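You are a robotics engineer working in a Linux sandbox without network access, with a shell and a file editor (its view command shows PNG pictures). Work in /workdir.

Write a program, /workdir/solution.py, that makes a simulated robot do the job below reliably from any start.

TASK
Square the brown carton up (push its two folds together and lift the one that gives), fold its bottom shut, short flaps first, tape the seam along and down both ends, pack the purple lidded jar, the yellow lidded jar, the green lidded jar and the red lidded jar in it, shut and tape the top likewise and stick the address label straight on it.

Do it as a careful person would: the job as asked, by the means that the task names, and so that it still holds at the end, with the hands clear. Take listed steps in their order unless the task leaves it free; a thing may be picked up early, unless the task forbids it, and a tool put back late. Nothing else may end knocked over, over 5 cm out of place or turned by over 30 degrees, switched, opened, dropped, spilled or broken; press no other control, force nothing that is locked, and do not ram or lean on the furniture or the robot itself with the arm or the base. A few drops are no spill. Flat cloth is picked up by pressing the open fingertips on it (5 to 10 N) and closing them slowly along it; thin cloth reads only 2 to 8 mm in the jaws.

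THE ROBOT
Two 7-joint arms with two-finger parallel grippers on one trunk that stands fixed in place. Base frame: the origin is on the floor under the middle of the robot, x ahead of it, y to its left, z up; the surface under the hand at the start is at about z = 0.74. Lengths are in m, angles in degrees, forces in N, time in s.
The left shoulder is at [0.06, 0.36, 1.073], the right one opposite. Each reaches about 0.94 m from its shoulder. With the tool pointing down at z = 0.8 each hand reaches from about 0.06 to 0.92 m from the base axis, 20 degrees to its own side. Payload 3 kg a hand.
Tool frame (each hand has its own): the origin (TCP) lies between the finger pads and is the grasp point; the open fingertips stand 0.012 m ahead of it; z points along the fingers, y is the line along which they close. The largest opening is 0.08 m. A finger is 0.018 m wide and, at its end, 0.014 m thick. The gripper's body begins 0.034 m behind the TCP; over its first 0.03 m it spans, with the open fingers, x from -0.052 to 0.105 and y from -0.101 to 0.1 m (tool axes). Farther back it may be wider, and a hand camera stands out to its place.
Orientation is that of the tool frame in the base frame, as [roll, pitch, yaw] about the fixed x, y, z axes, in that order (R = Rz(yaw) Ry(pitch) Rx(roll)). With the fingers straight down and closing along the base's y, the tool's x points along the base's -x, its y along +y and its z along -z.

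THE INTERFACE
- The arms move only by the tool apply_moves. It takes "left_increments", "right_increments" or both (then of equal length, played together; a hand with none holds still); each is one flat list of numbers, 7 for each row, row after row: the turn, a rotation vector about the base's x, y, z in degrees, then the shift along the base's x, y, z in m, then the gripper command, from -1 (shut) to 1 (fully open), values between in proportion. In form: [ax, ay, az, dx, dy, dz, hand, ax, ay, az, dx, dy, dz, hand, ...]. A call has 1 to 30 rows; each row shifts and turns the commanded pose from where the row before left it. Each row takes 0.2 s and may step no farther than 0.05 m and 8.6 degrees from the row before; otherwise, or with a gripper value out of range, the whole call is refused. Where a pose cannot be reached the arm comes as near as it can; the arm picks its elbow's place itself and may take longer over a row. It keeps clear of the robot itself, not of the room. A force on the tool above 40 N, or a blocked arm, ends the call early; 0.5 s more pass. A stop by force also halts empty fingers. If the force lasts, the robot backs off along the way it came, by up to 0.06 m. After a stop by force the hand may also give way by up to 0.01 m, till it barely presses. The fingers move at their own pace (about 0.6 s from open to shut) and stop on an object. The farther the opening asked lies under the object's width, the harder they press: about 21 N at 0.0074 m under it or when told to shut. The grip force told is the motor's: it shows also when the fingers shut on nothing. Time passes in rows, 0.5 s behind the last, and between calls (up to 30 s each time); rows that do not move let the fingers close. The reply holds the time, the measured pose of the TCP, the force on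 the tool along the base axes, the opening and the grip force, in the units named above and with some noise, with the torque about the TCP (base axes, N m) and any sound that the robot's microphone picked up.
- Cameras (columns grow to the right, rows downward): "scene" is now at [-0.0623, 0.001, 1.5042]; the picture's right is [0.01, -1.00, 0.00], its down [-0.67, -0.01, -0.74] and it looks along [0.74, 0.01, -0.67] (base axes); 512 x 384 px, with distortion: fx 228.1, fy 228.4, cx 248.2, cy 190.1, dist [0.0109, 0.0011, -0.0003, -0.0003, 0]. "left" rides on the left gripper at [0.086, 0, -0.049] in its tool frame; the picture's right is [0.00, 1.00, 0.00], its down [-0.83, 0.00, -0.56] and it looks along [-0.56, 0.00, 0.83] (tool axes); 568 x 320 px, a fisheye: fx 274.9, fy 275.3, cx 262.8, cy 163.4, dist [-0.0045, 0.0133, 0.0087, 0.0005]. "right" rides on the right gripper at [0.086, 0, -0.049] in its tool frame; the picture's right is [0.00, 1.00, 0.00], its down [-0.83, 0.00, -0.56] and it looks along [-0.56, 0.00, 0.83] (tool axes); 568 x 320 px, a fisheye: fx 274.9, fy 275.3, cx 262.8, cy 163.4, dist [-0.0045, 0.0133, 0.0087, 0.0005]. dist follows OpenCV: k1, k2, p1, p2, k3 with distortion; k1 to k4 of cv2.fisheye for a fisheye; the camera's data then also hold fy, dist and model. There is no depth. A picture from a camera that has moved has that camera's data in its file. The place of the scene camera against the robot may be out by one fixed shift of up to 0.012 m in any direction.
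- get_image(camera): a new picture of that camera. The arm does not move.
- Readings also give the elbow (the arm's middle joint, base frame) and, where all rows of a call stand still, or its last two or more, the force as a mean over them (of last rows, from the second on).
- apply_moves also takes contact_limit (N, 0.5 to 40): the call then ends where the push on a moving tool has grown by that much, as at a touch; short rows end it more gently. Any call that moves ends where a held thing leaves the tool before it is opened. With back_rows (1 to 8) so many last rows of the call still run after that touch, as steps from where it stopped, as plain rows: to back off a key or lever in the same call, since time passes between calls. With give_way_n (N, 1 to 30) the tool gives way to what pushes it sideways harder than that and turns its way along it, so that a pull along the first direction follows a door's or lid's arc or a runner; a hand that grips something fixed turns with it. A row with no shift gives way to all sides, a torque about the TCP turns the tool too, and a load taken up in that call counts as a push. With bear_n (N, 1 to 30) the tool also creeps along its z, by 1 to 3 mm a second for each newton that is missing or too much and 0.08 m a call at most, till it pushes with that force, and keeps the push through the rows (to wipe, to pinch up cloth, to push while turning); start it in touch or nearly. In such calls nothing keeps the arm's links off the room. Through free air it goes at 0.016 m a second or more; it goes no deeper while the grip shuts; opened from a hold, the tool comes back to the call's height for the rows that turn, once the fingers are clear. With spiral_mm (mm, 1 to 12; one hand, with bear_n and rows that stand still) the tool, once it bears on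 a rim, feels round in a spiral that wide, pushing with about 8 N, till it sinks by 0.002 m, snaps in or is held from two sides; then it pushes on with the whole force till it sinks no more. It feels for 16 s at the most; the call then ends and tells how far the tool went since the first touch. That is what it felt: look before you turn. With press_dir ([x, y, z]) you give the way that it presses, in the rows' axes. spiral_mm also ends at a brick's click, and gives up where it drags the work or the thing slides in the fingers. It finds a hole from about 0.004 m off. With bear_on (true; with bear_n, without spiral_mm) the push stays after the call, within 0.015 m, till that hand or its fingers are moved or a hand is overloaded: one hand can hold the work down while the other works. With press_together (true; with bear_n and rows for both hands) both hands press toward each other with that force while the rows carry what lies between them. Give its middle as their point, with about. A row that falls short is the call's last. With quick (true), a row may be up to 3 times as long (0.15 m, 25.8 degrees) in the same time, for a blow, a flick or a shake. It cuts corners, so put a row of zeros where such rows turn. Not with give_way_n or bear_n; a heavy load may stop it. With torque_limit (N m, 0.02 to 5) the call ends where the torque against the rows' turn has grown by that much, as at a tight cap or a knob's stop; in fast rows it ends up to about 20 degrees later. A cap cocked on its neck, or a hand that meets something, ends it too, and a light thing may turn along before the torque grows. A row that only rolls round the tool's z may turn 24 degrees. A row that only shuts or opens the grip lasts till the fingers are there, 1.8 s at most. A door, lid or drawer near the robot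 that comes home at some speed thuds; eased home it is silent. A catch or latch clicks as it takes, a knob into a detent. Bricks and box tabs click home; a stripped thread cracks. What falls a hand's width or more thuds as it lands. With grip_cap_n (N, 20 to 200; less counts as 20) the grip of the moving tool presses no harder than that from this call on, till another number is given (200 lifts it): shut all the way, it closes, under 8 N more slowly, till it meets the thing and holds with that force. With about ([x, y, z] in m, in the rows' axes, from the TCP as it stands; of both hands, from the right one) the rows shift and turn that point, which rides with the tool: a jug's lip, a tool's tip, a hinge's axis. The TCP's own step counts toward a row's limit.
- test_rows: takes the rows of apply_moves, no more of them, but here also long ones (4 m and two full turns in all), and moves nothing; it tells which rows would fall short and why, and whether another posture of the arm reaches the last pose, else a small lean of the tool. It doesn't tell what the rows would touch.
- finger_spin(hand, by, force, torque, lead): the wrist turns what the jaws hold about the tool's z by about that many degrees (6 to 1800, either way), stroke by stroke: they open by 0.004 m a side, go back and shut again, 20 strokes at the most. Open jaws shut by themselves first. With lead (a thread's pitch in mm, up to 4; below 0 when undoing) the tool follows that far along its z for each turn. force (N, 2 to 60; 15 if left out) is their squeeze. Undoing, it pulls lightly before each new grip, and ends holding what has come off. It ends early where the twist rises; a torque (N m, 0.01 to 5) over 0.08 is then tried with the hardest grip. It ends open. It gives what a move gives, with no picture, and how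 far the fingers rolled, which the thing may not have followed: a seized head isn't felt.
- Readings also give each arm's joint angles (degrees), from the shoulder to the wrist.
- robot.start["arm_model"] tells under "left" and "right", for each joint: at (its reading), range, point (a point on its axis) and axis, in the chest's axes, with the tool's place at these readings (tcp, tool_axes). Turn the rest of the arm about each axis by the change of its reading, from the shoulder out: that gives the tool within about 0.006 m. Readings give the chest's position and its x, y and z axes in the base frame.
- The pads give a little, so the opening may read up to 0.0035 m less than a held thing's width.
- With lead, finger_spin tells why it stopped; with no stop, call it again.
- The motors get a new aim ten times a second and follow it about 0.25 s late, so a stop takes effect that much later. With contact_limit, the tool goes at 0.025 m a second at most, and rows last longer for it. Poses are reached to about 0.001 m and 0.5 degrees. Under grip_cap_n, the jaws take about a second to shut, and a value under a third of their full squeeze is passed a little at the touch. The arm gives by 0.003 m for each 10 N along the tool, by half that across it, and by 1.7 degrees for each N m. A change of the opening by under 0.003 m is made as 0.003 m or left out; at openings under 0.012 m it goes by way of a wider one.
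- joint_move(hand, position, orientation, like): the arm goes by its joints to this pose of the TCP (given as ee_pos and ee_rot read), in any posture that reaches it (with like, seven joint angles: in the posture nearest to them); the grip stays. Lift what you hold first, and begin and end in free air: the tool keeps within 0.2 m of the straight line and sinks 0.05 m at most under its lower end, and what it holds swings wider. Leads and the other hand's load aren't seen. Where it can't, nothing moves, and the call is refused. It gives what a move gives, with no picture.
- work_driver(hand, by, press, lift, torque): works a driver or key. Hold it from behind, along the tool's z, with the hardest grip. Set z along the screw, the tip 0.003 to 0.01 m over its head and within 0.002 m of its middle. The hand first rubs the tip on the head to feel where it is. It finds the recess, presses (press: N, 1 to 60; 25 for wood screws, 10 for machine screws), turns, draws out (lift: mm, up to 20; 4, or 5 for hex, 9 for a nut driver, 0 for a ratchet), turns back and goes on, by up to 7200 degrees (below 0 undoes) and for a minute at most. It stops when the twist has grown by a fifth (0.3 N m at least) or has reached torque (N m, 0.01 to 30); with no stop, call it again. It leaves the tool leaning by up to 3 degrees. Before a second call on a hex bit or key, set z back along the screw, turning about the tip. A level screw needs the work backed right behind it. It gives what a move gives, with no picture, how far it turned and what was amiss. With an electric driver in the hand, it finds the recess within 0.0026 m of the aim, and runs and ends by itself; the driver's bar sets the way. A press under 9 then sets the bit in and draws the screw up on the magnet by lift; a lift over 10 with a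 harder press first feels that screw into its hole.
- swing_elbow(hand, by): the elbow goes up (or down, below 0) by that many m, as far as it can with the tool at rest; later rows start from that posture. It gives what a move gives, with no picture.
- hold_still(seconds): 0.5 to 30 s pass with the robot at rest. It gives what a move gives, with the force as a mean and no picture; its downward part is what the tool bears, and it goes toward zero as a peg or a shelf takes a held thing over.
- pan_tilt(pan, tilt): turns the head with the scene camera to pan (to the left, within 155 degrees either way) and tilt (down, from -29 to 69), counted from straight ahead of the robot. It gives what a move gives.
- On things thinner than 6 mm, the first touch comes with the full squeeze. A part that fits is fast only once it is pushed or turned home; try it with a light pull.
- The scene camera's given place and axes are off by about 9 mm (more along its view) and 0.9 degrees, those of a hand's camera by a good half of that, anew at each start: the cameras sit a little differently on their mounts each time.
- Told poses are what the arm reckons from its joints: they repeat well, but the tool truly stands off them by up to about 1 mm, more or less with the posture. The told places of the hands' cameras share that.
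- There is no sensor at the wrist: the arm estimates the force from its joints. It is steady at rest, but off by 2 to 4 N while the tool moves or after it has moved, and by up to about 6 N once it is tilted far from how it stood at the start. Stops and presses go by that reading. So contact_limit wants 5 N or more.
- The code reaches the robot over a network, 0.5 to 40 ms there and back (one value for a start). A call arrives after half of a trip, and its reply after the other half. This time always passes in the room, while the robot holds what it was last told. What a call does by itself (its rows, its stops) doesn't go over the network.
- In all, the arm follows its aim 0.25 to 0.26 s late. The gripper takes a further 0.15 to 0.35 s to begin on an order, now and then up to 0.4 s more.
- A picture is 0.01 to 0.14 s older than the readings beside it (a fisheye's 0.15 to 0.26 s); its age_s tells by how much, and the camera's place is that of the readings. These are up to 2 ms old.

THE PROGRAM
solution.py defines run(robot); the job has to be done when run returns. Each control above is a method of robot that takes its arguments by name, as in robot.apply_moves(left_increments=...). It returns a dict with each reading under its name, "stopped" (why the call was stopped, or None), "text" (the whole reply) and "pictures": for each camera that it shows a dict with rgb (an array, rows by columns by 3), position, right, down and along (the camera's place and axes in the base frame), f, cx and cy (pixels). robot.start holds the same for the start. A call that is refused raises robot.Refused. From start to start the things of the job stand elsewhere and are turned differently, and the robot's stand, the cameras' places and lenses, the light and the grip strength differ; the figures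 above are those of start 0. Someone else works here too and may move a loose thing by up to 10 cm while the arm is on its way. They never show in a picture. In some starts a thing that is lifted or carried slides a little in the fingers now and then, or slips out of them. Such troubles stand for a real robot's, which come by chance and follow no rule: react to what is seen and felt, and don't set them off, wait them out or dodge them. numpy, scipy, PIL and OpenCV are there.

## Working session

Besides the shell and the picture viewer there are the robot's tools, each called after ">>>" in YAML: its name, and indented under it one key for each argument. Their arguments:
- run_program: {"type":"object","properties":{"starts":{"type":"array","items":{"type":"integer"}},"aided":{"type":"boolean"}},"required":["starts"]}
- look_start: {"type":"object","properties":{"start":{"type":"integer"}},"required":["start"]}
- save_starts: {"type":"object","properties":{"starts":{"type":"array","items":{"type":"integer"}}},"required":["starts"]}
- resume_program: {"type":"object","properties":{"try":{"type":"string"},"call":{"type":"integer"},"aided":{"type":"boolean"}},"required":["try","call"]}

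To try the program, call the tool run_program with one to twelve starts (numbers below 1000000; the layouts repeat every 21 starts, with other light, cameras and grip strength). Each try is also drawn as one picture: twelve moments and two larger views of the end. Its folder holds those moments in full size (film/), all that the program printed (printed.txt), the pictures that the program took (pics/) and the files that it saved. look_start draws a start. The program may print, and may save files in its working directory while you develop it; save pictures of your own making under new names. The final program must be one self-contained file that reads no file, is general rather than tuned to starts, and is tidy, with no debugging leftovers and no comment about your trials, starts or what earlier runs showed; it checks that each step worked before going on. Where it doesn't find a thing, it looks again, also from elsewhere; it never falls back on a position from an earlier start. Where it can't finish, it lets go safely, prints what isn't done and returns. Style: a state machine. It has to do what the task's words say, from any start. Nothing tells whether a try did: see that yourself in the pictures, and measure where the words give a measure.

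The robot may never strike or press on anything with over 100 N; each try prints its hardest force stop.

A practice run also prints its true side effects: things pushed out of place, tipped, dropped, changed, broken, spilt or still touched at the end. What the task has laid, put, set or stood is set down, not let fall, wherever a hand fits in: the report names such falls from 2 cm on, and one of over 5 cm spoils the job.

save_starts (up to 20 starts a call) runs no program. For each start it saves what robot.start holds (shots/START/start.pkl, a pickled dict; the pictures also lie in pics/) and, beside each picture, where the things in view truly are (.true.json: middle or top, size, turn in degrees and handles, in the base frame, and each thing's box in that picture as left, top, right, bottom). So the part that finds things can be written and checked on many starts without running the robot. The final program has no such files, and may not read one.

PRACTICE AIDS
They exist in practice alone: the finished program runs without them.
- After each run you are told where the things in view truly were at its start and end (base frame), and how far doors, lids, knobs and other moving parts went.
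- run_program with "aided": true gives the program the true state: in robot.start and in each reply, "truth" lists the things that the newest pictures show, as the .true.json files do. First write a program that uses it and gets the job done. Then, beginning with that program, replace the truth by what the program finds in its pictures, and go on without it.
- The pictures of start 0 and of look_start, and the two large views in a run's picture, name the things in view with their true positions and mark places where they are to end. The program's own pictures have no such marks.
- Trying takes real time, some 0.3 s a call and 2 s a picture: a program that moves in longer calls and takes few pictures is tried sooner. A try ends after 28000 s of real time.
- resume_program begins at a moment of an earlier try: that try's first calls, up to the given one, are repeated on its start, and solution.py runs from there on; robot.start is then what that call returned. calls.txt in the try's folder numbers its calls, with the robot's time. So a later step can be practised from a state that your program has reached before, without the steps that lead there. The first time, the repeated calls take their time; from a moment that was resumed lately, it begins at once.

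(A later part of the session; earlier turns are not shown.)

>>> run_program:
  starts: [66,62,2,9,13,16]
  aided: true

```text
start 66: the program ran to its end; ended at 408 s after 253 calls; force stops 0; side effects: tape gun on the floor; picture: runs/094_start66/film.png
truly, at the start (base frame, m): brown carton middle [0.722, -0.006, 0.742], turned -103.0 degrees; purple lidded jar middle [0.748, 0.287, 0.782], turned -85.0 degrees; brown carton inside top [0.678, 0.004, 0.813], turned -103.0 degrees; yellow lidded jar middle [0.768, 0.199, 0.782], turned -67.0 degrees; green lidded jar middle [0.832, 0.306, 0.782], turned -72.0 degrees; red lidded jar middle [0.852, 0.218, 0.782], turned -89.0 degrees; address label middle [0.848, -0.295, 0.815], turned -93.0 degrees; brown carton back bottom flap middle [0.606, -0.123, 0.751], turned to 0.0 degrees (shut 90.0, open 0.0); brown carton right bottom flap middle [0.604, -0.148, 0.744], turned to -0.0 degrees (shut 90.0, open 0.0); brown carton back wall middle [0.69, -0.142, 0.751], turned to 178.0 degrees (shut 90.0, open 0.0); brown carton front bottom flap middle [0.637, 0.014, 0.742], turned to 0.0 degrees (shut 90.0, open 0.0); parcel board middle [0.8, 0.253, 0.745], turned -77.0 degrees; brown carton left bottom flap middle [0.647, 0.037, 0.748], turned to 0.0 degrees (shut 90.0, open 0.0); brown carton back top flap middle [0.774, -0.162, 0.751], turned to 0.0 degrees (shut 90.0, open 0.0); brown carton left wall middle [0.727, 0.018, 0.748], turned to 2.0 degrees (shut 90.0, open 0.0); brown carton front top flap middle [0.806, -0.026, 0.742], turned to 0.0 degrees (shut 90.0, open 0.0)
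truly, at the end (base frame, m): brown carton middle [0.637, -0.104, 0.861], turned -4.0 degrees; purple lidded jar middle [0.748, 0.287, 0.782], turned -85.0 degrees; brown carton inside top [0.642, -0.032, 0.906], turned -4.0 degrees; yellow lidded jar middle [0.768, 0.199, 0.782], turned -67.0 degrees; green lidded jar middle [0.832, 0.306, 0.782], turned -72.0 degrees; red lidded jar middle [0.852, 0.218, 0.782], turned -89.0 degrees; address label middle [0.848, -0.295, 0.815], turned -93.0 degrees; brown carton front bottom flap middle [0.639, -0.075, 0.934], turned to 52.6 degrees (shut 90.0, open 0.0); label feeder middle [0.874, -0.296, 0.777], turned -93.0 degrees; brown carton right bottom flap middle [0.706, -0.036, 0.909], turned to 88.4 degrees (shut 90.0, open 0.0); brown carton right wall middle [0.741, -0.039, 0.861], turned to 88.0 degrees (shut 90.0, open 0.0); brown carton back bottom flap middle [0.65, 0.011, 0.934], turned to 52.4 degrees (shut 90.0, open 0.0); brown carton back wall middle [0.652, 0.039, 0.861], turned to 92.0 degrees (shut 90.0, open 0.0); brown carton left bottom flap middle [0.583, -0.029, 0.909], turned to 88.4 degrees (shut 90.0, open 0.0); brown carton left wall middle [0.548, -0.025, 0.861], turned to 88.0 degrees (shut 90.0, open 0.0); brown carton front top flap middle [0.637, -0.104, 0.775], turned to 0.1 degrees (shut 90.0, open 0.0)
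truly, parts that move: brown carton back bottom flap turns from 90 (shut) to 0 (open) degrees: 0 at the start, -88.4 to 90.5 on the way, 52.4 at the end; brown carton right bottom flap turns from 90 (shut) to 0 (open) degrees: -0 at the start, -0 to 100.7 on the way, 88.4 at the end; brown carton back wall turns from 90 (shut) to 0 (open) degrees: 178 at the start, 46.4 to 178 on the way, 92 at the end; brown carton front bottom flap turns from 90 (shut) to 0 (open) degrees: 0 at the start, -88.7 to 90.3 on the way, 52.6 at the end; brown carton left bottom flap turns from 90 (shut) to 0 (open) degrees: 0 at the start, 0 to 104.1 on the way, 88.4 at the end; brown carton back top flap turns from 90 (shut) to 0 (open) degrees: 0 at the start, -1.6 to 1.3 on the way, 1.3 at the end; brown carton left wall turns from 90 (shut) to 0 (open) degrees: 2 at the start, 2 to 90.2 on the way, 88 at the end; brown carton front top flap turns from 90 (shut) to 0 (open) degrees: 0 at the start, -2 to 6.5 on the way, 0.1 at the end
Setback in carry_gun: drill: slid
Setback in return_gun: INJ: the held thing left the tool
Setback in seize_gun: the tape gun is not to be seen
Setback in seize_gun: the tape gun is not to be seen
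Setback in seize_gun: the tape gun is not to be seen

start 62: the program ran to its end; ended at 1181 s after 566 calls; force stops 0; side effects: none; picture: runs/094_start62/film.png
truly, at the start (base frame, m): brown carton middle [0.75, 0.02, 0.742], turned -90.0 degrees; purple lidded jar middle [0.762, 0.29, 0.782], turned -98.0 degrees; brown carton inside top [0.705, 0.02, 0.813], turned -90.0 degrees; yellow lidded jar middle [0.762, 0.2, 0.782], turned -80.0 degrees; green lidded jar middle [0.848, 0.29, 0.782], turned -85.0 degrees; red lidded jar middle [0.848, 0.2, 0.782], turned -102.0 degrees; address label middle [0.859, -0.31, 0.815], turned -90.0 degrees; brown carton right bottom flap middle [0.668, -0.145, 0.744], turned to -0.0 degrees (shut 90.0, open 0.0); brown carton back bottom flap middle [0.664, -0.12, 0.751], turned to 0.0 degrees (shut 90.0, open 0.0); brown carton back wall middle [0.75, -0.12, 0.751], turned to 178.0 degrees (shut 90.0, open 0.0); red tape gun middle [0.745, -0.425, 0.769], turned 10.0 degrees; parcel board middle [0.805, 0.245, 0.745], turned -90.0 degrees; brown carton front bottom flap middle [0.664, 0.02, 0.742], turned to 0.0 degrees (shut 90.0, open 0.0); brown carton back top flap middle [0.836, -0.12, 0.751], turned to 0.0 degrees (shut 90.0, open 0.0); brown carton left bottom flap middle [0.668, 0.045, 0.748], turned to 0.0 degrees (shut 90.0, open 0.0); label feeder middle [0.885, -0.31, 0.777], turned -90.0 degrees
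truly, at the end (base frame, m): brown carton middle [0.629, -0.106, 0.861], turned -5.0 degrees; purple lidded jar middle [0.762, 0.29, 0.782], turned -98.0 degrees; brown carton inside top [0.635, -0.035, 0.906], turned -5.0 degrees; yellow lidded jar middle [0.762, 0.2, 0.782], turned -80.0 degrees; green lidded jar middle [0.848, 0.29, 0.782], turned -85.0 degrees; red lidded jar middle [0.848, 0.2, 0.782], turned -102.0 degrees; address label middle [0.859, -0.31, 0.815], turned -90.0 degrees; red tape gun middle [0.745, -0.427, 0.769], turned 9.0 degrees; brown carton back bottom flap middle [0.643, 0.008, 0.934], turned to 52.3 degrees (shut 90.0, open 0.0); brown carton back wall middle [0.645, 0.036, 0.861], turned to 91.8 degrees (shut 90.0, open 0.0); brown carton front bottom flap middle [0.632, -0.078, 0.934], turned to 52.5 degrees (shut 90.0, open 0.0); brown carton left bottom flap middle [0.576, -0.031, 0.909], turned to 88.2 degrees (shut 90.0, open 0.0); brown carton left wall middle [0.541, -0.027, 0.861], turned to 88.2 degrees (shut 90.0, open 0.0); label feeder middle [0.885, -0.31, 0.777], turned -90.0 degrees; brown carton front top flap middle [0.629, -0.106, 0.775], turned to 0.8 degrees (shut 90.0, open 0.0); brown carton back top flap middle [0.645, 0.036, 0.775], turned to 0.9 degrees (shut 90.0, open 0.0)
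truly, parts that move: brown carton right bottom flap turns from 90 (shut) to 0 (open) degrees: -0 at the start, -0 to 99.7 on the way, 88.2 at the end; brown carton back bottom flap turns from 90 (shut) to 0 (open) degrees: 0 at the start, -88.9 to 90.5 on the way, 52.3 at the end; brown carton back wall turns from 90 (shut) to 0 (open) degrees: 178 at the start, 47.3 to 178 on the way, 91.8 at the end; brown carton front bottom flap turns from 90 (shut) to 0 (open) degrees: 0 at the start, -88.3 to 90.3 on the way, 52.5 at the end; brown carton back top flap turns from 90 (shut) to 0 (open) degrees: 0 at the start, -1.1 to 1.8 on the way, 0.9 at the end; brown carton left bottom flap turns from 90 (shut) to 0 (open) degrees: 0 at the start, 0 to 104.1 on the way, 88.2 at the end; brown carton left wall turns from 90 (shut) to 0 (open) degrees: 2 at the start, 2 to 89.1 on the way, 88.2 at the end; brown carton right wall turns from 90 (shut) to 0 (open) degrees: 2 at the start, 2 to 132.7 on the way, 88.2 at the end
Setback in carry_gun: drill: slid
Setback in return_gun: INJ: the held thing left the tool
Setback in seize_gun: the fingers have not taken the stray gun
Setback in flip_gun: stopped in row 7 (right hand): the held thing left the tool; the commanded pose is now the measured one
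Setback in carry_gun: drill: slid
Setback in return_gun: INJ: the held thing left the tool
Setback in seize_gun: the fingers have not taken the stray gun

start 2: the program ran to its end; ended at 742 s after 401 calls; force stops 0; side effects: tape gun on the floor; picture: runs/094_start2/film.png
truly, at the start (base frame, m): brown carton middle [0.735, 0.008, 0.742], turned -83.0 degrees; purple lidded jar middle [0.752, 0.287, 0.782], turned -87.0 degrees; brown carton inside top [0.691, 0.003, 0.813], turned -83.0 degrees; yellow lidded jar middle [0.769, 0.199, 0.782], turned -69.0 degrees; green lidded jar middle [0.836, 0.303, 0.782], turned -74.0 degrees; red lidded jar middle [0.854, 0.215, 0.782], turned -91.0 degrees; address label middle [0.851, -0.284, 0.815], turned -87.0 degrees; brown carton back bottom flap middle [0.665, -0.141, 0.751], turned to 0.0 degrees (shut 90.0, open 0.0); brown carton back wall middle [0.751, -0.131, 0.751], turned to 178.0 degrees (shut 90.0, open 0.0); parcel board middle [0.803, 0.251, 0.745], turned -79.0 degrees; brown carton front bottom flap middle [0.649, -0.002, 0.742], turned to 0.0 degrees (shut 90.0, open 0.0); red tape gun middle [0.737, -0.429, 0.769], turned 11.0 degrees; brown carton left bottom flap middle [0.65, 0.024, 0.748], turned to 0.0 degrees (shut 90.0, open 0.0); brown carton back top flap middle [0.837, -0.121, 0.751], turned to 0.0 degrees (shut 90.0, open 0.0); label feeder middle [0.877, -0.283, 0.777], turned -87.0 degrees; brown carton left wall middle [0.732, 0.033, 0.748], turned to 2.0 degrees (shut 90.0, open 0.0)
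truly, at the end (base frame, m): brown carton middle [0.628, -0.102, 0.861], turned -6.0 degrees; purple lidded jar middle [0.752, 0.287, 0.782], turned -87.0 degrees; brown carton inside top [0.635, -0.03, 0.906], turned -6.0 degrees; yellow lidded jar middle [0.769, 0.199, 0.782], turned -69.0 degrees; green lidded jar middle [0.836, 0.303, 0.782], turned -74.0 degrees; red lidded jar middle [0.854, 0.215, 0.782], turned -91.0 degrees; address label middle [0.851, -0.284, 0.815], turned -87.0 degrees; brown carton front bottom flap middle [0.63, -0.074, 0.934], turned to 52.5 degrees (shut 90.0, open 0.0); label feeder middle [0.877, -0.283, 0.777], turned -87.0 degrees; brown carton right bottom flap middle [0.698, -0.036, 0.909], turned to 88.2 degrees (shut 90.0, open 0.0); brown carton right wall middle [0.733, -0.04, 0.861], turned to 88.3 degrees (shut 90.0, open 0.0); brown carton back bottom flap middle [0.643, 0.013, 0.934], turned to 52.3 degrees (shut 90.0, open 0.0); brown carton back wall middle [0.646, 0.041, 0.861], turned to 91.7 degrees (shut 90.0, open 0.0); brown carton left bottom flap middle [0.576, -0.025, 0.909], turned to 88.2 degrees (shut 90.0, open 0.0); brown carton left wall middle [0.541, -0.02, 0.861], turned to 88.3 degrees (shut 90.0, open 0.0); brown carton right top flap middle [0.733, -0.04, 0.779], turned to 0.0 degrees (shut 90.0, open 0.0)
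truly, parts that move: brown carton back bottom flap turns from 90 (shut) to 0 (open) degrees: 0 at the start, -88.2 to 90.5 on the way, 52.3 at the end; brown carton back wall turns from 90 (shut) to 0 (open) degrees: 178 at the start, 47.2 to 178 on the way, 91.7 at the end; brown carton front bottom flap turns from 90 (shut) to 0 (open) degrees: 0 at the start, -88.2 to 90.3 on the way, 52.5 at the end; brown carton left bottom flap turns from 90 (shut) to 0 (open) degrees: 0 at the start, 0 to 103.8 on the way, 88.2 at the end; brown carton back top flap turns from 90 (shut) to 0 (open) degrees: 0 at the start, -1.9 to 1.2 on the way, 1.2 at the end; brown carton left wall turns from 90 (shut) to 0 (open) degrees: 2 at the start, 2 to 88.8 on the way, 88.3 at the end; brown carton right bottom flap turns from 90 (shut) to 0 (open) degrees: -0 at the start, -0 to 100.1 on the way, 88.2 at the end; brown carton left top flap turns from 90 (shut) to 0 (open) degrees: 0 at the start, 0 to 0 on the way, -0 at the end
Setback in carry_gun: drill: slid
Setback in return_gun: INJ: the held thing left the tool
Setback in carry_gun: drill: slid
Setback in return_gun: INJ: the held thing left the tool
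Setback in seize_gun: the tape gun is not to be seen
Setback in seize_gun: the tape gun is not to be seen
Setback in seize_gun: the tape gun is not to be seen

start 9: the program ran to its end; ended at 883 s after 428 calls; force stops 0; side effects: none; picture: runs/094_start9/film.png
truly, at the start (base frame, m): brown carton middle [0.727, 0.029, 0.742], turned -88.0 degrees; purple lidded jar middle [0.76, 0.312, 0.782], turned -96.0 degrees; brown carton inside top [0.683, 0.028, 0.813], turned -88.0 degrees; yellow lidded jar middle [0.763, 0.222, 0.782], turned -78.0 degrees; green lidded jar middle [0.846, 0.315, 0.782], turned -83.0 degrees; red lidded jar middle [0.849, 0.225, 0.782], turned -100.0 degrees; address label middle [0.818, -0.289, 0.815], turned -99.0 degrees; brown carton back bottom flap middle [0.646, -0.114, 0.751], turned to 0.0 degrees (shut 90.0, open 0.0); brown carton back wall middle [0.732, -0.111, 0.751], turned to 178.0 degrees (shut 90.0, open 0.0); brown carton front bottom flap middle [0.641, 0.026, 0.742], turned to 0.0 degrees (shut 90.0, open 0.0); brown carton left bottom flap middle [0.644, 0.051, 0.748], turned to 0.0 degrees (shut 90.0, open 0.0); brown carton left wall middle [0.726, 0.054, 0.748], turned to 2.0 degrees (shut 90.0, open 0.0); brown carton back top flap middle [0.819, -0.108, 0.751], turned to 0.0 degrees (shut 90.0, open 0.0); parcel board middle [0.804, 0.269, 0.745], turned -88.0 degrees; label feeder middle [0.844, -0.293, 0.777], turned -99.0 degrees
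truly, at the end (base frame, m): brown carton middle [0.626, -0.108, 0.861], turned -5.0 degrees; purple lidded jar middle [0.76, 0.312, 0.782], turned -96.0 degrees; brown carton inside top [0.632, -0.037, 0.906], turned -5.0 degrees; yellow lidded jar middle [0.763, 0.222, 0.782], turned -78.0 degrees; green lidded jar middle [0.846, 0.315, 0.782], turned -83.0 degrees; red lidded jar middle [0.849, 0.225, 0.782], turned -100.0 degrees; address label middle [0.818, -0.288, 0.815], turned -99.0 degrees; red tape gun middle [0.746, -0.425, 0.769], turned 9.0 degrees; brown carton back bottom flap middle [0.64, 0.006, 0.934], turned to 52.3 degrees (shut 90.0, open 0.0); brown carton front bottom flap middle [0.628, -0.08, 0.934], turned to 52.5 degrees (shut 90.0, open 0.0); brown carton back wall middle [0.643, 0.035, 0.861], turned to 91.7 degrees (shut 90.0, open 0.0); label feeder middle [0.843, -0.292, 0.777], turned -99.0 degrees; brown carton left bottom flap middle [0.573, -0.032, 0.909], turned to 88.1 degrees (shut 90.0, open 0.0); brown carton left wall middle [0.538, -0.028, 0.861], turned to 88.3 degrees (shut 90.0, open 0.0); brown carton front top flap middle [0.626, -0.108, 0.775], turned to 0.4 degrees (shut 90.0, open 0.0); brown carton right bottom flap middle [0.695, -0.042, 0.909], turned to 88.1 degrees (shut 90.0, open 0.0)
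truly, parts that move: brown carton back bottom flap turns from 90 (shut) to 0 (open) degrees: 0 at the start, -88.7 to 90.5 on the way, 52.3 at the end; brown carton back wall turns from 90 (shut) to 0 (open) degrees: 178 at the start, 46.2 to 178 on the way, 91.7 at the end; brown carton front bottom flap turns from 90 (shut) to 0 (open) degrees: 0 at the start, -88.7 to 90.3 on the way, 52.5 at the end; brown carton left bottom flap turns from 90 (shut) to 0 (open) degrees: 0 at the start, 0 to 103.5 on the way, 88.1 at the end; brown carton left wall turns from 90 (shut) to 0 (open) degrees: 2 at the start, 2 to 90.1 on the way, 88.3 at the end; brown carton back top flap turns from 90 (shut) to 0 (open) degrees: 0 at the start, -1.5 to 1.4 on the way, 1.4 at the end; brown carton right bottom flap turns from 90 (shut) to 0 (open) degrees: -0 at the start, -0 to 101 on the way, 88.1 at the end; brown carton left top flap turns from 90 (shut) to 0 (open) degrees: 0 at the start, 0 to 0 on the way, -0 at the end
Setback in carry_gun: drill: slid
Setback in return_gun: INJ: the held thing left the tool
Setback in seize_gun: the fingers have not taken the stray gun
Setback in flip_gun: stopped in row 8 (right hand): the held thing left the tool; the commanded pose is now the measured one
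Setback in carry_gun: drill: slid
Setback in return_gun: INJ: the held thing left the tool

start 13: the program ran to its end; ended at 724 s after 356 calls; force stops 0; side effects: none; picture: runs/094_start13/film.png
truly, at the start (base frame, m): brown carton middle [0.724, 0.005, 0.742], turned -101.0 degrees; purple lidded jar middle [0.766, 0.316, 0.782], turned -115.0 degrees; brown carton inside top [0.68, 0.014, 0.813], turned -101.0 degrees; yellow lidded jar middle [0.739, 0.23, 0.782], turned -97.0 degrees; green lidded jar middle [0.848, 0.29, 0.782], turned -102.0 degrees; red lidded jar middle [0.821, 0.204, 0.782], turned -119.0 degrees; address label middle [0.834, -0.292, 0.815], turned -90.0 degrees; brown carton back bottom flap middle [0.613, -0.116, 0.751], turned to 0.0 degrees (shut 90.0, open 0.0); brown carton back wall middle [0.698, -0.132, 0.751], turned to 178.0 degrees (shut 90.0, open 0.0); brown carton front bottom flap middle [0.639, 0.022, 0.742], turned to 0.0 degrees (shut 90.0, open 0.0); brown carton left bottom flap middle [0.648, 0.045, 0.748], turned to 0.0 degrees (shut 90.0, open 0.0); brown carton left wall middle [0.729, 0.03, 0.748], turned to 2.0 degrees (shut 90.0, open 0.0); brown carton back top flap middle [0.782, -0.148, 0.751], turned to 0.0 degrees (shut 90.0, open 0.0); brown carton front top flap middle [0.809, -0.011, 0.742], turned to 0.0 degrees (shut 90.0, open 0.0); brown carton left top flap middle [0.81, 0.015, 0.748], turned to 0.0 degrees (shut 90.0, open 0.0)
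truly, at the end (base frame, m): brown carton middle [0.627, -0.102, 0.861], turned -4.0 degrees; purple lidded jar middle [0.766, 0.316, 0.782], turned -115.0 degrees; brown carton inside top [0.633, -0.031, 0.906], turned -4.0 degrees; yellow lidded jar middle [0.739, 0.23, 0.782], turned -97.0 degrees; green lidded jar middle [0.848, 0.29, 0.782], turned -102.0 degrees; red lidded jar middle [0.821, 0.204, 0.782], turned -119.0 degrees; address label middle [0.834, -0.29, 0.815], turned -91.0 degrees; red tape gun middle [0.744, -0.427, 0.769], turned 10.0 degrees; brown carton back bottom flap middle [0.64, 0.012, 0.934], turned to 52.3 degrees (shut 90.0, open 0.0); brown carton back wall middle [0.642, 0.041, 0.861], turned to 91.7 degrees (shut 90.0, open 0.0); brown carton front bottom flap middle [0.629, -0.074, 0.934], turned to 52.5 degrees (shut 90.0, open 0.0); brown carton left bottom flap middle [0.573, -0.027, 0.909], turned to 88.2 degrees (shut 90.0, open 0.0); label feeder middle [0.86, -0.29, 0.777], turned -91.0 degrees; brown carton left wall middle [0.538, -0.024, 0.861], turned to 88.3 degrees (shut 90.0, open 0.0); brown carton front top flap middle [0.627, -0.102, 0.775], turned to 0.0 degrees (shut 90.0, open 0.0); brown carton back top flap middle [0.642, 0.04, 0.775], turned to 1.4 degrees (shut 90.0, open 0.0)
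truly, parts that move: brown carton back bottom flap turns from 90 (shut) to 0 (open) degrees: 0 at the start, -88.2 to 90.5 on the way, 52.3 at the end; brown carton back wall turns from 90 (shut) to 0 (open) degrees: 178 at the start, 46.5 to 178 on the way, 91.7 at the end; brown carton front bottom flap turns from 90 (shut) to 0 (open) degrees: 0 at the start, -88.3 to 90.3 on the way, 52.5 at the end; brown carton left bottom flap turns from 90 (shut) to 0 (open) degrees: 0 at the start, 0 to 103.3 on the way, 88.2 at the end; brown carton left wall turns from 90 (shut) to 0 (open) degrees: 2 at the start, 2 to 90 on the way, 88.3 at the end; brown carton back top flap turns from 90 (shut) to 0 (open) degrees: 0 at the start, -1.2 to 1.4 on the way, 1.4 at the end; brown carton front top flap turns from 90 (shut) to 0 (open) degrees: 0 at the start, -2 to 5.2 on the way, 0 at the end; brown carton left top flap turns from 90 (shut) to 0 (open) degrees: 0 at the start, 0 to 0 on the way, -0 at the end
Setback in carry_gun: drill: slid
Setback in return_gun: INJ: the held thing left the tool
Setback in carry_gun: drill: slid
Setback in return_gun: INJ: the held thing left the tool

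start 16: the program ran to its end; ended at 570 s after 289 calls; force stops 0; side effects: none; picture: runs/094_start16/film.png
truly, at the start (base frame, m): purple lidded jar middle [0.767, 0.31, 0.782], turned -100.0 degrees; brown carton inside top [0.674, 0.057, 0.813], turned -108.0 degrees; yellow lidded jar middle [0.764, 0.22, 0.782], turned -82.0 degrees; green lidded jar middle [0.853, 0.307, 0.782], turned -87.0 degrees; red lidded jar middle [0.85, 0.217, 0.782], turned -104.0 degrees; address label middle [0.832, -0.296, 0.815], turned -81.0 degrees; brown carton back bottom flap middle [0.591, -0.063, 0.751], turned to 0.0 degrees (shut 90.0, open 0.0); brown carton back wall middle [0.674, -0.09, 0.751], turned to 178.0 degrees (shut 90.0, open 0.0); brown carton back top flap middle [0.756, -0.116, 0.751], turned to 0.0 degrees (shut 90.0, open 0.0); brown carton front bottom flap middle [0.634, 0.07, 0.742], turned to 0.0 degrees (shut 90.0, open 0.0); brown carton left bottom flap middle [0.645, 0.093, 0.748], turned to 0.0 degrees (shut 90.0, open 0.0); brown carton left wall middle [0.724, 0.068, 0.748], turned to 2.0 degrees (shut 90.0, open 0.0); brown carton front top flap middle [0.798, 0.018, 0.742], turned to 0.0 degrees (shut 90.0, open 0.0); brown carton left top flap middle [0.802, 0.043, 0.748], turned to 0.0 degrees (shut 90.0, open 0.0); label feeder middle [0.858, -0.292, 0.777], turned -81.0 degrees; red tape gun middle [0.761, -0.471, 0.769], turned 7.0 degrees
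truly, at the end (base frame, m): brown carton middle [0.625, -0.104, 0.861], turned -4.0 degrees; purple lidded jar middle [0.767, 0.31, 0.782], turned -100.0 degrees; brown carton inside top [0.63, -0.033, 0.906], turned -4.0 degrees; yellow lidded jar middle [0.764, 0.22, 0.782], turned -82.0 degrees; green lidded jar middle [0.853, 0.307, 0.782], turned -87.0 degrees; red lidded jar middle [0.85, 0.217, 0.782], turned -104.0 degrees; address label middle [0.832, -0.296, 0.815], turned -81.0 degrees; red tape gun middle [0.765, -0.469, 0.769], turned 7.0 degrees; brown carton back bottom flap middle [0.638, 0.01, 0.934], turned to 52.5 degrees (shut 90.0, open 0.0); brown carton back wall middle [0.64, 0.039, 0.861], turned to 91.8 degrees (shut 90.0, open 0.0); brown carton front bottom flap middle [0.627, -0.076, 0.934], turned to 52.5 degrees (shut 90.0, open 0.0); brown carton left bottom flap middle [0.571, -0.029, 0.909], turned to 88.2 degrees (shut 90.0, open 0.0); label feeder middle [0.858, -0.292, 0.777], turned -81.0 degrees; brown carton left wall middle [0.536, -0.025, 0.861], turned to 88.2 degrees (shut 90.0, open 0.0); brown carton front top flap middle [0.625, -0.104, 0.775], turned to 0.0 degrees (shut 90.0, open 0.0); brown carton back top flap middle [0.64, 0.038, 0.775], turned to 1.4 degrees (shut 90.0, open 0.0)
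truly, parts that move: brown carton back bottom flap turns from 90 (shut) to 0 (open) degrees: 0 at the start, -88.7 to 90.3 on the way, 52.5 at the end; brown carton back wall turns from 90 (shut) to 0 (open) degrees: 178 at the start, 46 to 178 on the way, 91.8 at the end; brown carton back top flap turns from 90 (shut) to 0 (open) degrees: 0 at the start, -1.8 to 1.4 on the way, 1.4 at the end; brown carton front bottom flap turns from 90 (shut) to 0 (open) degrees: 0 at the start, -89.6 to 90.3 on the way, 52.5 at the end; brown carton left bottom flap turns from 90 (shut) to 0 (open) degrees: 0 at the start, 0 to 103.6 on the way, 88.2 at the end; brown carton left wall turns from 90 (shut) to 0 (open) degrees: 2 at the start, 2 to 90.7 on the way, 88.2 at the end; brown carton front top flap turns from 90 (shut) to 0 (open) degrees: 0 at the start, 0 to 6.7 on the way, 0 at the end; brown carton left top flap turns from 90 (shut) to 0 (open) degrees: 0 at the start, 0 to 0 on the way, -0 at the end
Setback in carry_gun: drill: slid
Setback in return_gun: INJ: the held thing left the tool
Setback in carry_gun: drill: slid
Setback in return_gun: INJ: the held thing left the tool
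```

```bash
cd /workdir; ls runs | tail -8; for s in 66 62 2 9 13 16; do echo "=== s$s"; grep -nE "== |PLAN|GUN|Setback|Not done|DROP|INJ" runs/094_start$s/log.txt | cut -c1-170 | head -70; done
```

```text
093_start82
093_start83
094_start13
094_start16
094_start2
094_start62
094_start66
094_start9
=== s66
1:== survey (after call 0)
9:== size_up (after call 20)
12:== draw_near (after call 24)
16:== size_up (after call 27)
19:== square_up (after call 31)
38:== size_up (after call 49)
41:== pinch_flap (after call 53)
47:== crease (after call 58)
54:== upend (after call 65)
59:== stand_carton (after call 69)
64:== take_stock (after call 73)
67:== splay_long (after call 77)
77:== take_stock (after call 86)
80:== fold_short (after call 90)
89:== take_stock (after call 98)
92:== fold_long (after call 102)
118:== take_stock (after call 127)
121:== hold_shut (after call 131)
127:== take_gun (after call 136)
129:   GUN [659,-459,769] ypr [10,0,0] score [[0.58]] 
131:   GUN_AGAIN [659,-457,769] ypr [9,0,0] score [[0.55]] 
134:   PLAN [('return_gun', 24), ('return_gun', 17)]
138:== carry_gun (after call 147)
142:== recover (after call 151)
145:== return_gun (after call 153) jut 0.0 hang 0.0
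148:   INJECTED ('return_gun', 24) gap 0.0
150:SETBACK return_gun INJ: the held thing left the tool
152:== recover (after call 159)
158:== take_stock (after call 164)
161:== seize_gun (after call 168)
162:   GUNTRUTH dropped views 168..168 stale [506, -470, 713] [534, -503, 628] 108.0 67
164:   GUN None score [[0.01]] 
169:   GUN None score [[0.13]] 
172:== recover (after call 193)
177:== take_stock (after call 197)
180:== seize_gun (after call 201)
182:   GUN None score [[0]] 
187:   GUN None score [[0.13]] 
190:== recover (after call 223)
195:== take_stock (after call 227)
198:== seize_gun (after call 231)
200:   GUN None score [[0.01]] 
205:   GUN None score [[0.13]] 
208:== recover (after call 253)
=== s62
1:== survey (after call 0)
9:== size_up (after call 20)
12:== draw_near (after call 24)
16:== size_up (after call 27)
19:== square_up (after call 31)
39:== size_up (after call 50)
42:== pinch_flap (after call 54)
48:== crease (after call 59)
55:== upend (after call 66)
60:== stand_carton (after call 70)
65:== take_stock (after call 74)
68:== splay_long (after call 78)
78:== take_stock (after call 87)
81:== fold_short (after call 91)
90:== take_stock (after call 99)
93:== fold_long (after call 103)
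119:== take_stock (after call 128)
122:== hold_shut (after call 132)
129:== take_gun (after call 138)
131:   GUN [659,-458,769] ypr [10,0,0] score [[0.57]] 
133:   GUN_AGAIN [659,-457,769] ypr [10,0,0] score [[0.5]] 
136:   PLAN [('return_gun', 14), ('return_gun', 22)]
140:== carry_gun (after call 149)
144:== recover (after call 153)
147:== return_gun (after call 155) jut 0.0 hang 0.0
150:   INJECTED ('return_gun', 14) gap 0.0
152:SETBACK return_gun INJ: the held thing left the tool
154:== recover (after call 161)
160:== take_stock (after call 166)
163:== seize_gun (after call 170)
164:   GUNTRUTH dropped views 170..170 stale [777, -540, 767] [864, -501, 761] -145.0 176
166:   GUN None score [[0.22]] 
171:   GUN [862,-501,761] ypr [-144,-3,179] score [[0.66]] 
173:   PLAN cost 1.3 neck own 1.3 gap 46 yaw 36 rev 180 z[-0.01, 0.01, -1.0] berth [648, -36]
179:== bring_gun (after call 197)
189:== seize_gun (after call 206)
191:   GUN None score [[0.28]] 
196:   GUN [660,-435,758] ypr [4,-4,179] score [[0.53]] ERR [2.6,-3.9,-2.9,1.4]
198:   PLAN cost 1.7 tail own 1.7 gap 46 yaw 4 rev 0 z[0.0, -0.02, -1.0] berth [648, -36]
205:== recover (after call 232)
211:== take_stock (after call 237)
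214:== seize_gun (after call 241)
216:   GUN None score [[0.33]] 
221:   GUN [655,-411,761] ypr [-1,-4,180] score [[0.54]] ERR [0.4,-0.1,-0.4,-0.1]
223:   PLAN cost 2.5 tail own 1.0 gap 46 yaw -1 rev 0 z[0.28, -0.0, -0.96] berth [648, -36]
229:== flip_gun (after call 265)
233:== recover (after call 269)
239:== take_stock (after call 274)
242:== seize_gun (after call 278)
244:   GUN None score [[0]] 
249:   GUN [523,-458,757] ypr [11,-5,179] score [[0.48]] ERR [1.2,-0.3,-1.9,0.6]
251:   PLAN cost 0.0 neck own 0.0 gap 46 yaw 11 rev 0 z[0.27, 0.04, -0.96] berth [648, -36]
257:== bring_gun (after call 302)
267:== seize_gun (after call 311)
269:   GUN None score [[0.25]] 
274:   GUN [662,-444,759] ypr [7,-4,181] score [[0.57]] ERR [0.9,0.4,-1.6,0.2]
276:   PLAN cost 1.4 tail own 1.4 gap 46 yaw 7 rev 0 z[-0.0, 0.01, -1.0] berth [648, -36]
282:== flip_gun (after call 335)
286:== trail_gun (after call 338)
295:== seize_gun (after call 346)
297:   GUN [660,-479,769] ypr [-19,0,0] score [[0.62]] ERR [0.8,-1.1,-0.0,-0.3]
302:   GUN [660,-480,768] ypr [-19,0,0] score [[0.62]] ERR [1.4,-1.0,-0.4,0.1]
304:   PLAN cost 0.0 neck own 0.0 gap 46 yaw -19 rev 0 z[0.26, -0.08, -0.96] berth [648, -36]
310:== bring_gun (after call 370)
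320:== seize_gun (after call 379)
322:   GUN [658,-459,769] ypr [9,0,0] score [[0.56]] ERR [1.6,-1.1,0.0,0.2]
323:== take_stock (after call 382)
326:== hold_shut (after call 386)
333:== take_gun (after call 392)
335:   GUN [658,-459,769] ypr [9,0,0] score [[0.56]] 
=== s2
1:== survey (after call 0)
9:== size_up (after call 20)
12:== draw_near (after call 24)
16:== size_up (after call 27)
19:== square_up (after call 31)
38:== size_up (after call 49)
41:== pinch_flap (after call 53)
47:== crease (after call 58)
54:== upend (after call 65)
59:== stand_carton (after call 69)
64:== take_stock (after call 73)
67:== splay_long (after call 77)
77:== take_stock (after call 86)
80:== fold_short (after call 90)
89:== take_stock (after call 98)
92:== fold_long (after call 102)
118:== take_stock (after call 127)
121:== hold_shut (after call 131)
127:== take_gun (after call 136)
129:   GUN [652,-464,769] ypr [11,0,0] score [[0.56]] 
131:   GUN_AGAIN [651,-462,769] ypr [11,0,0] score [[0.51]] 
134:   PLAN [('return_gun', 20), ('return_gun', 21)]
138:== carry_gun (after call 147)
142:== recover (after call 151)
145:== return_gun (after call 153) jut 0.0 hang 0.0
148:   INJECTED ('return_gun', 20) gap 0.0
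150:SETBACK return_gun INJ: the held thing left the tool
152:== recover (after call 159)
158:== take_stock (after call 164)
161:== seize_gun (after call 168)
162:   GUNTRUTH dropped views 168..168 stale [737, -347, 767] [668, -283, 761] -32.0 176
164:   GUN None score [[0.28]] 
169:   GUN [669,-284,762] ypr [-32,-4,179] score [[0.66]] ERR [-0.2,0.0,0.6,-0.3]
171:   PLAN cost 0.0 neck own 0.0 gap 46 yaw -32 rev 0 z[0.23, -0.16, -0.96] berth [645, -31]
177:== bring_gun (after call 195)
187:== seize_gun (after call 204)
189:   GUN None score [[0.24]] 
194:   GUN [652,-462,759] ypr [12,-4,180] score [[0.58]] ERR [0.7,-0.3,-1.4,0.7]
196:   PLAN cost 1.2 tail own 1.2 gap 46 yaw 12 rev 0 z[0.14, 0.03, -0.99] berth [645, -31]
202:== flip_gun (after call 228)
206:== trail_gun (after call 231)
215:== seize_gun (after call 239)
217:   GUN [652,-486,769] ypr [-19,0,0] score [[0.6]] ERR [0.7,-0.5,0.0,-0.2]
222:   GUN [652,-486,769] ypr [-19,0,1] score [[0.62]] ERR [0.8,-0.6,0.2,0.1]
224:   PLAN cost 0.0 neck own 0.0 gap 46 yaw -19 rev 0 z[0.26, -0.08, -0.96] berth [645, -31]
230:== bring_gun (after call 263)
240:== seize_gun (after call 272)
242:   GUN [651,-463,769] ypr [10,0,0] score [[0.55]] ERR [1.5,-1.3,0.0,0.2]
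243:== take_stock (after call 275)
246:== hold_shut (after call 279)
252:== take_gun (after call 284)
254:   GUN [651,-463,769] ypr [10,0,0] score [[0.55]] 
256:   GUN_AGAIN [651,-461,769] ypr [10,0,0] score [[0.49]] 
262:== carry_gun (after call 295)
266:== recover (after call 299)
269:== return_gun (after call 301) jut 0.0 hang 0.0
272:   INJECTED ('return_gun', 21) gap 0.0
274:SETBACK return_gun INJ: the held thing left the tool
276:== recover (after call 307)
282:== take_stock (after call 312)
285:== seize_gun (after call 316)
286:   GUNTRUTH dropped views 316..316 stale [693, -237, 1055] [676, -237, 1148] 81.0 91
288:   GUN None score [[0]] 
293:   GUN None score [[0.14]] 
296:== recover (after call 341)
301:== take_stock (after call 345)
304:== seize_gun (after call 349)
306:   GUN None score [[0]] 
311:   GUN None score [[0.12]] 
314:== recover (after call 371)
=== s9
1:== survey (after call 0)
9:== size_up (after call 20)
12:== draw_near (after call 24)
16:== size_up (after call 27)
19:== square_up (after call 31)
38:== size_up (after call 49)
41:== pinch_flap (after call 53)
47:== crease (after call 58)
54:== upend (after call 65)
59:== stand_carton (after call 69)
64:== take_stock (after call 73)
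67:== splay_long (after call 77)
77:== take_stock (after call 86)
80:== fold_short (after call 90)
89:== take_stock (after call 98)
92:== fold_long (after call 102)
118:== take_stock (after call 127)
121:== hold_shut (after call 131)
127:== take_gun (after call 136)
129:   GUN [659,-459,769] ypr [10,0,0] score [[0.57]] 
131:   GUN_AGAIN [659,-458,769] ypr [9,0,0] score [[0.5]] 
134:   PLAN [('return_gun', 17), ('return_gun', 19)]
138:== carry_gun (after call 147)
142:== recover (after call 151)
145:== return_gun (after call 153) jut 0.0 hang 0.0
148:   INJECTED ('return_gun', 17) gap 0.0
150:SETBACK return_gun INJ: the held thing left the tool
152:== recover (after call 159)
158:== take_stock (after call 164)
161:== seize_gun (after call 168)
162:   GUNTRUTH dropped views 168..168 stale [764, -483, 793] [803, -401, 821] -104.0 161
164:   GUN None score [[0.23]] 
169:   GUN [803,-404,820] ypr [-105,15,193] score [[0.63]] ERR [0.3,-1.3,-0.5,-0.8]
171:   PLAN cost 0.0 neck own 0.0 gap 46 yaw -105 rev 0 z[0.22, -0.06, -0.97] berth [643, -37]
178:== bring_gun (after call 196)
188:== seize_gun (after call 205)
190:   GUN None score [[0.24]] 
195:   GUN [657,-449,758] ypr [8,-4,179] score [[0.54]] ERR [2.6,-5.6,-2.8,0.5]
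197:   PLAN cost 1.6 tail own 1.6 gap 46 yaw 8 rev 0 z[0.0, -0.02, -1.0] berth [643, -37]
204:== recover (after call 231)
210:== take_stock (after call 236)
213:== seize_gun (after call 240)
215:   GUN None score [[0.3]] 
220:   GUN [649,-429,761] ypr [5,-4,180] score [[0.56]] ERR [-0.2,-0.9,-0.5,-0.5]
222:   PLAN cost 2.5 tail own 1.0 gap 46 yaw 5 rev 0 z[0.27, 0.03, -0.96] berth [643, -38]
228:== flip_gun (after call 264)
234:== recover (after call 270)
239:== take_stock (after call 274)
242:== seize_gun (after call 278)
244:   GUN None score [[0.17]] 
249:   GUN [792,-274,831] ypr [-109,5,270] score [[0.54]] ERR [0.4,-1.4,-0.4,-0.4]
251:   PLAN cost 1.0 waist own 0.8 gap 62 yaw -99 rev 0 z[-0.02, -0.14, -0.99] berth [643, -38]
258:== bring_gun (after call 303)
268:== seize_gun (after call 312)
270:   GUN [666,-446,769] ypr [-30,0,0] score [[0.55]] ERR [1.2,-2.6,-0.0,-0.8]
275:   GUN [666,-446,769] ypr [-30,0,1] score [[0.63]] ERR [0.8,-2.4,0.3,-0.6]
277:   PLAN cost 0.0 neck own 0.0 gap 46 yaw -30 rev 0 z[0.24, -0.13, -0.96] berth [643, -38]
283:== bring_gun (after call 336)
293:== seize_gun (after call 345)
295:   GUN [660,-458,769] ypr [9,0,0] score [[0.57]] ERR [1.0,-2.6,0.0,-0.3]
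296:== take_stock (after call 348)
299:== hold_shut (after call 352)
305:== take_gun (after call 357)
307:   GUN [661,-458,769] ypr [9,0,0] score [[0.58]] 
309:   GUN_AGAIN [660,-456,769] ypr [8,0,0] score [[0.52]] 
315:== carry_gun (after call 368)
319:== recover (after call 372)
322:== return_gun (after call 374) jut 0.0 hang 0.0
325:   INJECTED ('return_gun', 19) gap 0.0
327:SETBACK return_gun INJ: the held thing left the tool
=== s13
1:== survey (after call 0)
9:== size_up (after call 20)
12:== draw_near (after call 24)
16:== size_up (after call 27)
19:== square_up (after call 31)
39:== size_up (after call 50)
42:== pinch_flap (after call 54)
48:== crease (after call 59)
55:== upend (after call 66)
60:== stand_carton (after call 70)
65:== take_stock (after call 74)
68:== splay_long (after call 78)
78:== take_stock (after call 87)
81:== fold_short (after call 91)
90:== take_stock (after call 99)
93:== fold_long (after call 103)
119:== take_stock (after call 128)
122:== hold_shut (after call 132)
128:== take_gun (after call 137)
130:   GUN [659,-459,769] ypr [10,0,0] score [[0.57]] 
132:   GUN_AGAIN [660,-458,769] ypr [10,0,0] score [[0.49]] 
135:   PLAN [('return_gun', 21), ('return_gun', 26)]
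139:== carry_gun (after call 148)
143:== recover (after call 152)
146:== return_gun (after call 154) jut 0.0 hang 0.0
149:   INJECTED ('return_gun', 21) gap 0.0
151:SETBACK return_gun INJ: the held thing left the tool
153:== recover (after call 160)
159:== take_stock (after call 165)
162:== seize_gun (after call 169)
163:   GUNTRUTH dropped views 169..169 stale [723, -319, 773] [674, -238, 765] -49.0 168
165:   GUN None score [[0.19]] 
170:   GUN [677,-240,765] ypr [-49,-6,191] score [[0.66]] ERR [1.3,-0.5,-1.5,0.3]
172:   PLAN cost 0.0 neck own 0.0 gap 46 yaw -49 rev 0 z[0.32, -0.09, -0.94] berth [644, -32]
178:== bring_gun (after call 196)
188:== seize_gun (after call 205)
190:   GUN None score [[0.22]] 
195:   GUN [665,-458,758] ypr [12,-4,180] score [[0.58]] ERR [2.4,-1.5,-3.0,0.4]
197:   PLAN cost 1.6 tail own 1.6 gap 46 yaw 12 rev 0 z[-0.0, 0.0, -1.0] berth [644, -32]
203:== flip_gun (after call 229)
207:== trail_gun (after call 232)
216:== seize_gun (after call 240)
218:   GUN [658,-482,769] ypr [-19,0,0] score [[0.63]] ERR [1.3,-1.7,0.0,-0.3]
223:   GUN [659,-482,767] ypr [-19,0,0] score [[0.62]] ERR [1.9,-2.1,-0.9,0.0]
225:   PLAN cost 0.0 neck own 0.0 gap 46 yaw -19 rev 0 z[0.26, -0.08, -0.96] berth [644, -32]
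231:== bring_gun (after call 264)
241:== seize_gun (after call 273)
243:   GUN [659,-461,769] ypr [9,0,0] score [[0.56]] ERR [1.9,-2.2,0.0,0.2]
244:== take_stock (after call 276)
247:== hold_shut (after call 280)
253:== take_gun (after call 285)
255:   GUN [659,-460,769] ypr [9,0,0] score [[0.57]] 
257:   GUN_AGAIN [659,-460,769] ypr [9,0,0] score [[0.5]] 
263:== carry_gun (after call 296)
267:== recover (after call 300)
270:== return_gun (after call 302) jut 0.0 hang 0.0
273:   INJECTED ('return_gun', 26) gap 0.0
275:SETBACK return_gun INJ: the held thing left the tool
277:== recover (after call 308)
283:== take_stock (after call 313)
286:== seize_gun (after call 317)
287:   GUNTRUTH dropped views 317..317 stale [651, -521, 769] [558, -503, 769] -22.0 0
289:   GUN [561,-505,769] ypr [-22,0,0] score [[0.56]] ERR [1.6,-2.4,0.0,-0.2]
294:   GUN [562,-505,767] ypr [-22,-1,0] score [[0.58]] 
296:   PLAN cost 0.0 neck own 0.0 gap 46 yaw -22 rev 0 z[0.26, -0.1, -0.96] berth [635, -32]
302:== bring_gun (after call 344)
312:== seize_gun (after call 353)
314:   GUN [659,-461,769] ypr [9,0,0] score [[0.56]] ERR [2.4,-1.9,0.0,-0.5]
315:== take_stock (after call 356)
=== s16
1:== survey (after call 0)
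9:== size_up (after call 20)
12:== draw_near (after call 24)
16:== size_up (after call 27)
19:== square_up (after call 31)
38:== size_up (after call 49)
41:== pinch_flap (after call 53)
47:== crease (after call 58)
54:== upend (after call 65)
59:== stand_carton (after call 69)
64:== take_stock (after call 73)
67:== splay_long (after call 77)
77:== take_stock (after call 86)
80:== fold_short (after call 90)
89:== take_stock (after call 98)
92:== fold_long (after call 102)
118:== take_stock (after call 127)
121:== hold_shut (after call 131)
127:== take_gun (after call 136)
129:   GUN [673,-500,769] ypr [7,0,0] score [[0.57]] 
131:   GUN_AGAIN [673,-499,769] ypr [7,0,0] score [[0.54]] 
134:   PLAN [('return_gun', 25), ('return_gun', 24)]
138:== carry_gun (after call 147)
142:== recover (after call 151)
145:== return_gun (after call 153) jut 0.0 hang 0.0
148:   INJECTED ('return_gun', 25) gap 0.0
150:SETBACK return_gun INJ: the held thing left the tool
152:== recover (after call 159)
158:== take_stock (after call 164)
161:== seize_gun (after call 168)
162:   GUNTRUTH dropped views 168..168 stale [590, -465, 769] [531, -390, 769] -63.0 0
164:   GUN [533,-393,769] ypr [-63,0,0] score [[0.53]] ERR [-0.6,-1.2,0.0,0.1]
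169:   GUN [533,-393,767] ypr [-63,-1,1] score [[0.55]] 
171:   PLAN cost 0.0 neck own 0.0 gap 46 yaw -63 rev 0 z[0.14, -0.24, -0.96] berth [640, -33]
178:== bring_gun (after call 196)
188:== seize_gun (after call 205)
190:   GUN [674,-500,769] ypr [7,0,0] score [[0.58]] ERR [0.9,-0.5,-0.0,-0.5]
191:== take_stock (after call 208)
194:== hold_shut (after call 212)
201:== take_gun (after call 218)
203:   GUN [674,-500,769] ypr [7,0,0] score [[0.57]] 
205:   GUN_AGAIN [675,-500,769] ypr [7,0,0] score [[0.53]] 
211:== carry_gun (after call 229)
215:== recover (after call 233)
218:== return_gun (after call 235) jut 0.0 hang 0.0
221:   INJECTED ('return_gun', 24) gap 0.0
223:SETBACK return_gun INJ: the held thing left the tool
225:== recover (after call 241)
231:== take_stock (after call 246)
234:== seize_gun (after call 250)
235:   GUNTRUTH dropped views 250..250 stale [656, -408, 769] [617, -322, 769] -76.0 0
237:   GUN [617,-325,769] ypr [-76,0,0] score [[0.59]] ERR [-0.6,-1.4,0.0,-0.1]
242:   GUN [618,-325,769] ypr [-76,0,1] score [[0.61]] ERR [0.1,-1.3,-0.2,-0.1]
244:   PLAN cost 0.0 neck own 0.0 gap 46 yaw -76 rev 0 z[0.09, -0.26, -0.96] berth [632, -32]
250:== bring_gun (after call 277)
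260:== seize_gun (after call 286)
262:   GUN [677,-498,769] ypr [7,0,0] score [[0.56]] ERR [0.2,-0.9,0.0,0.1]
263:== take_stock (after call 289)
```

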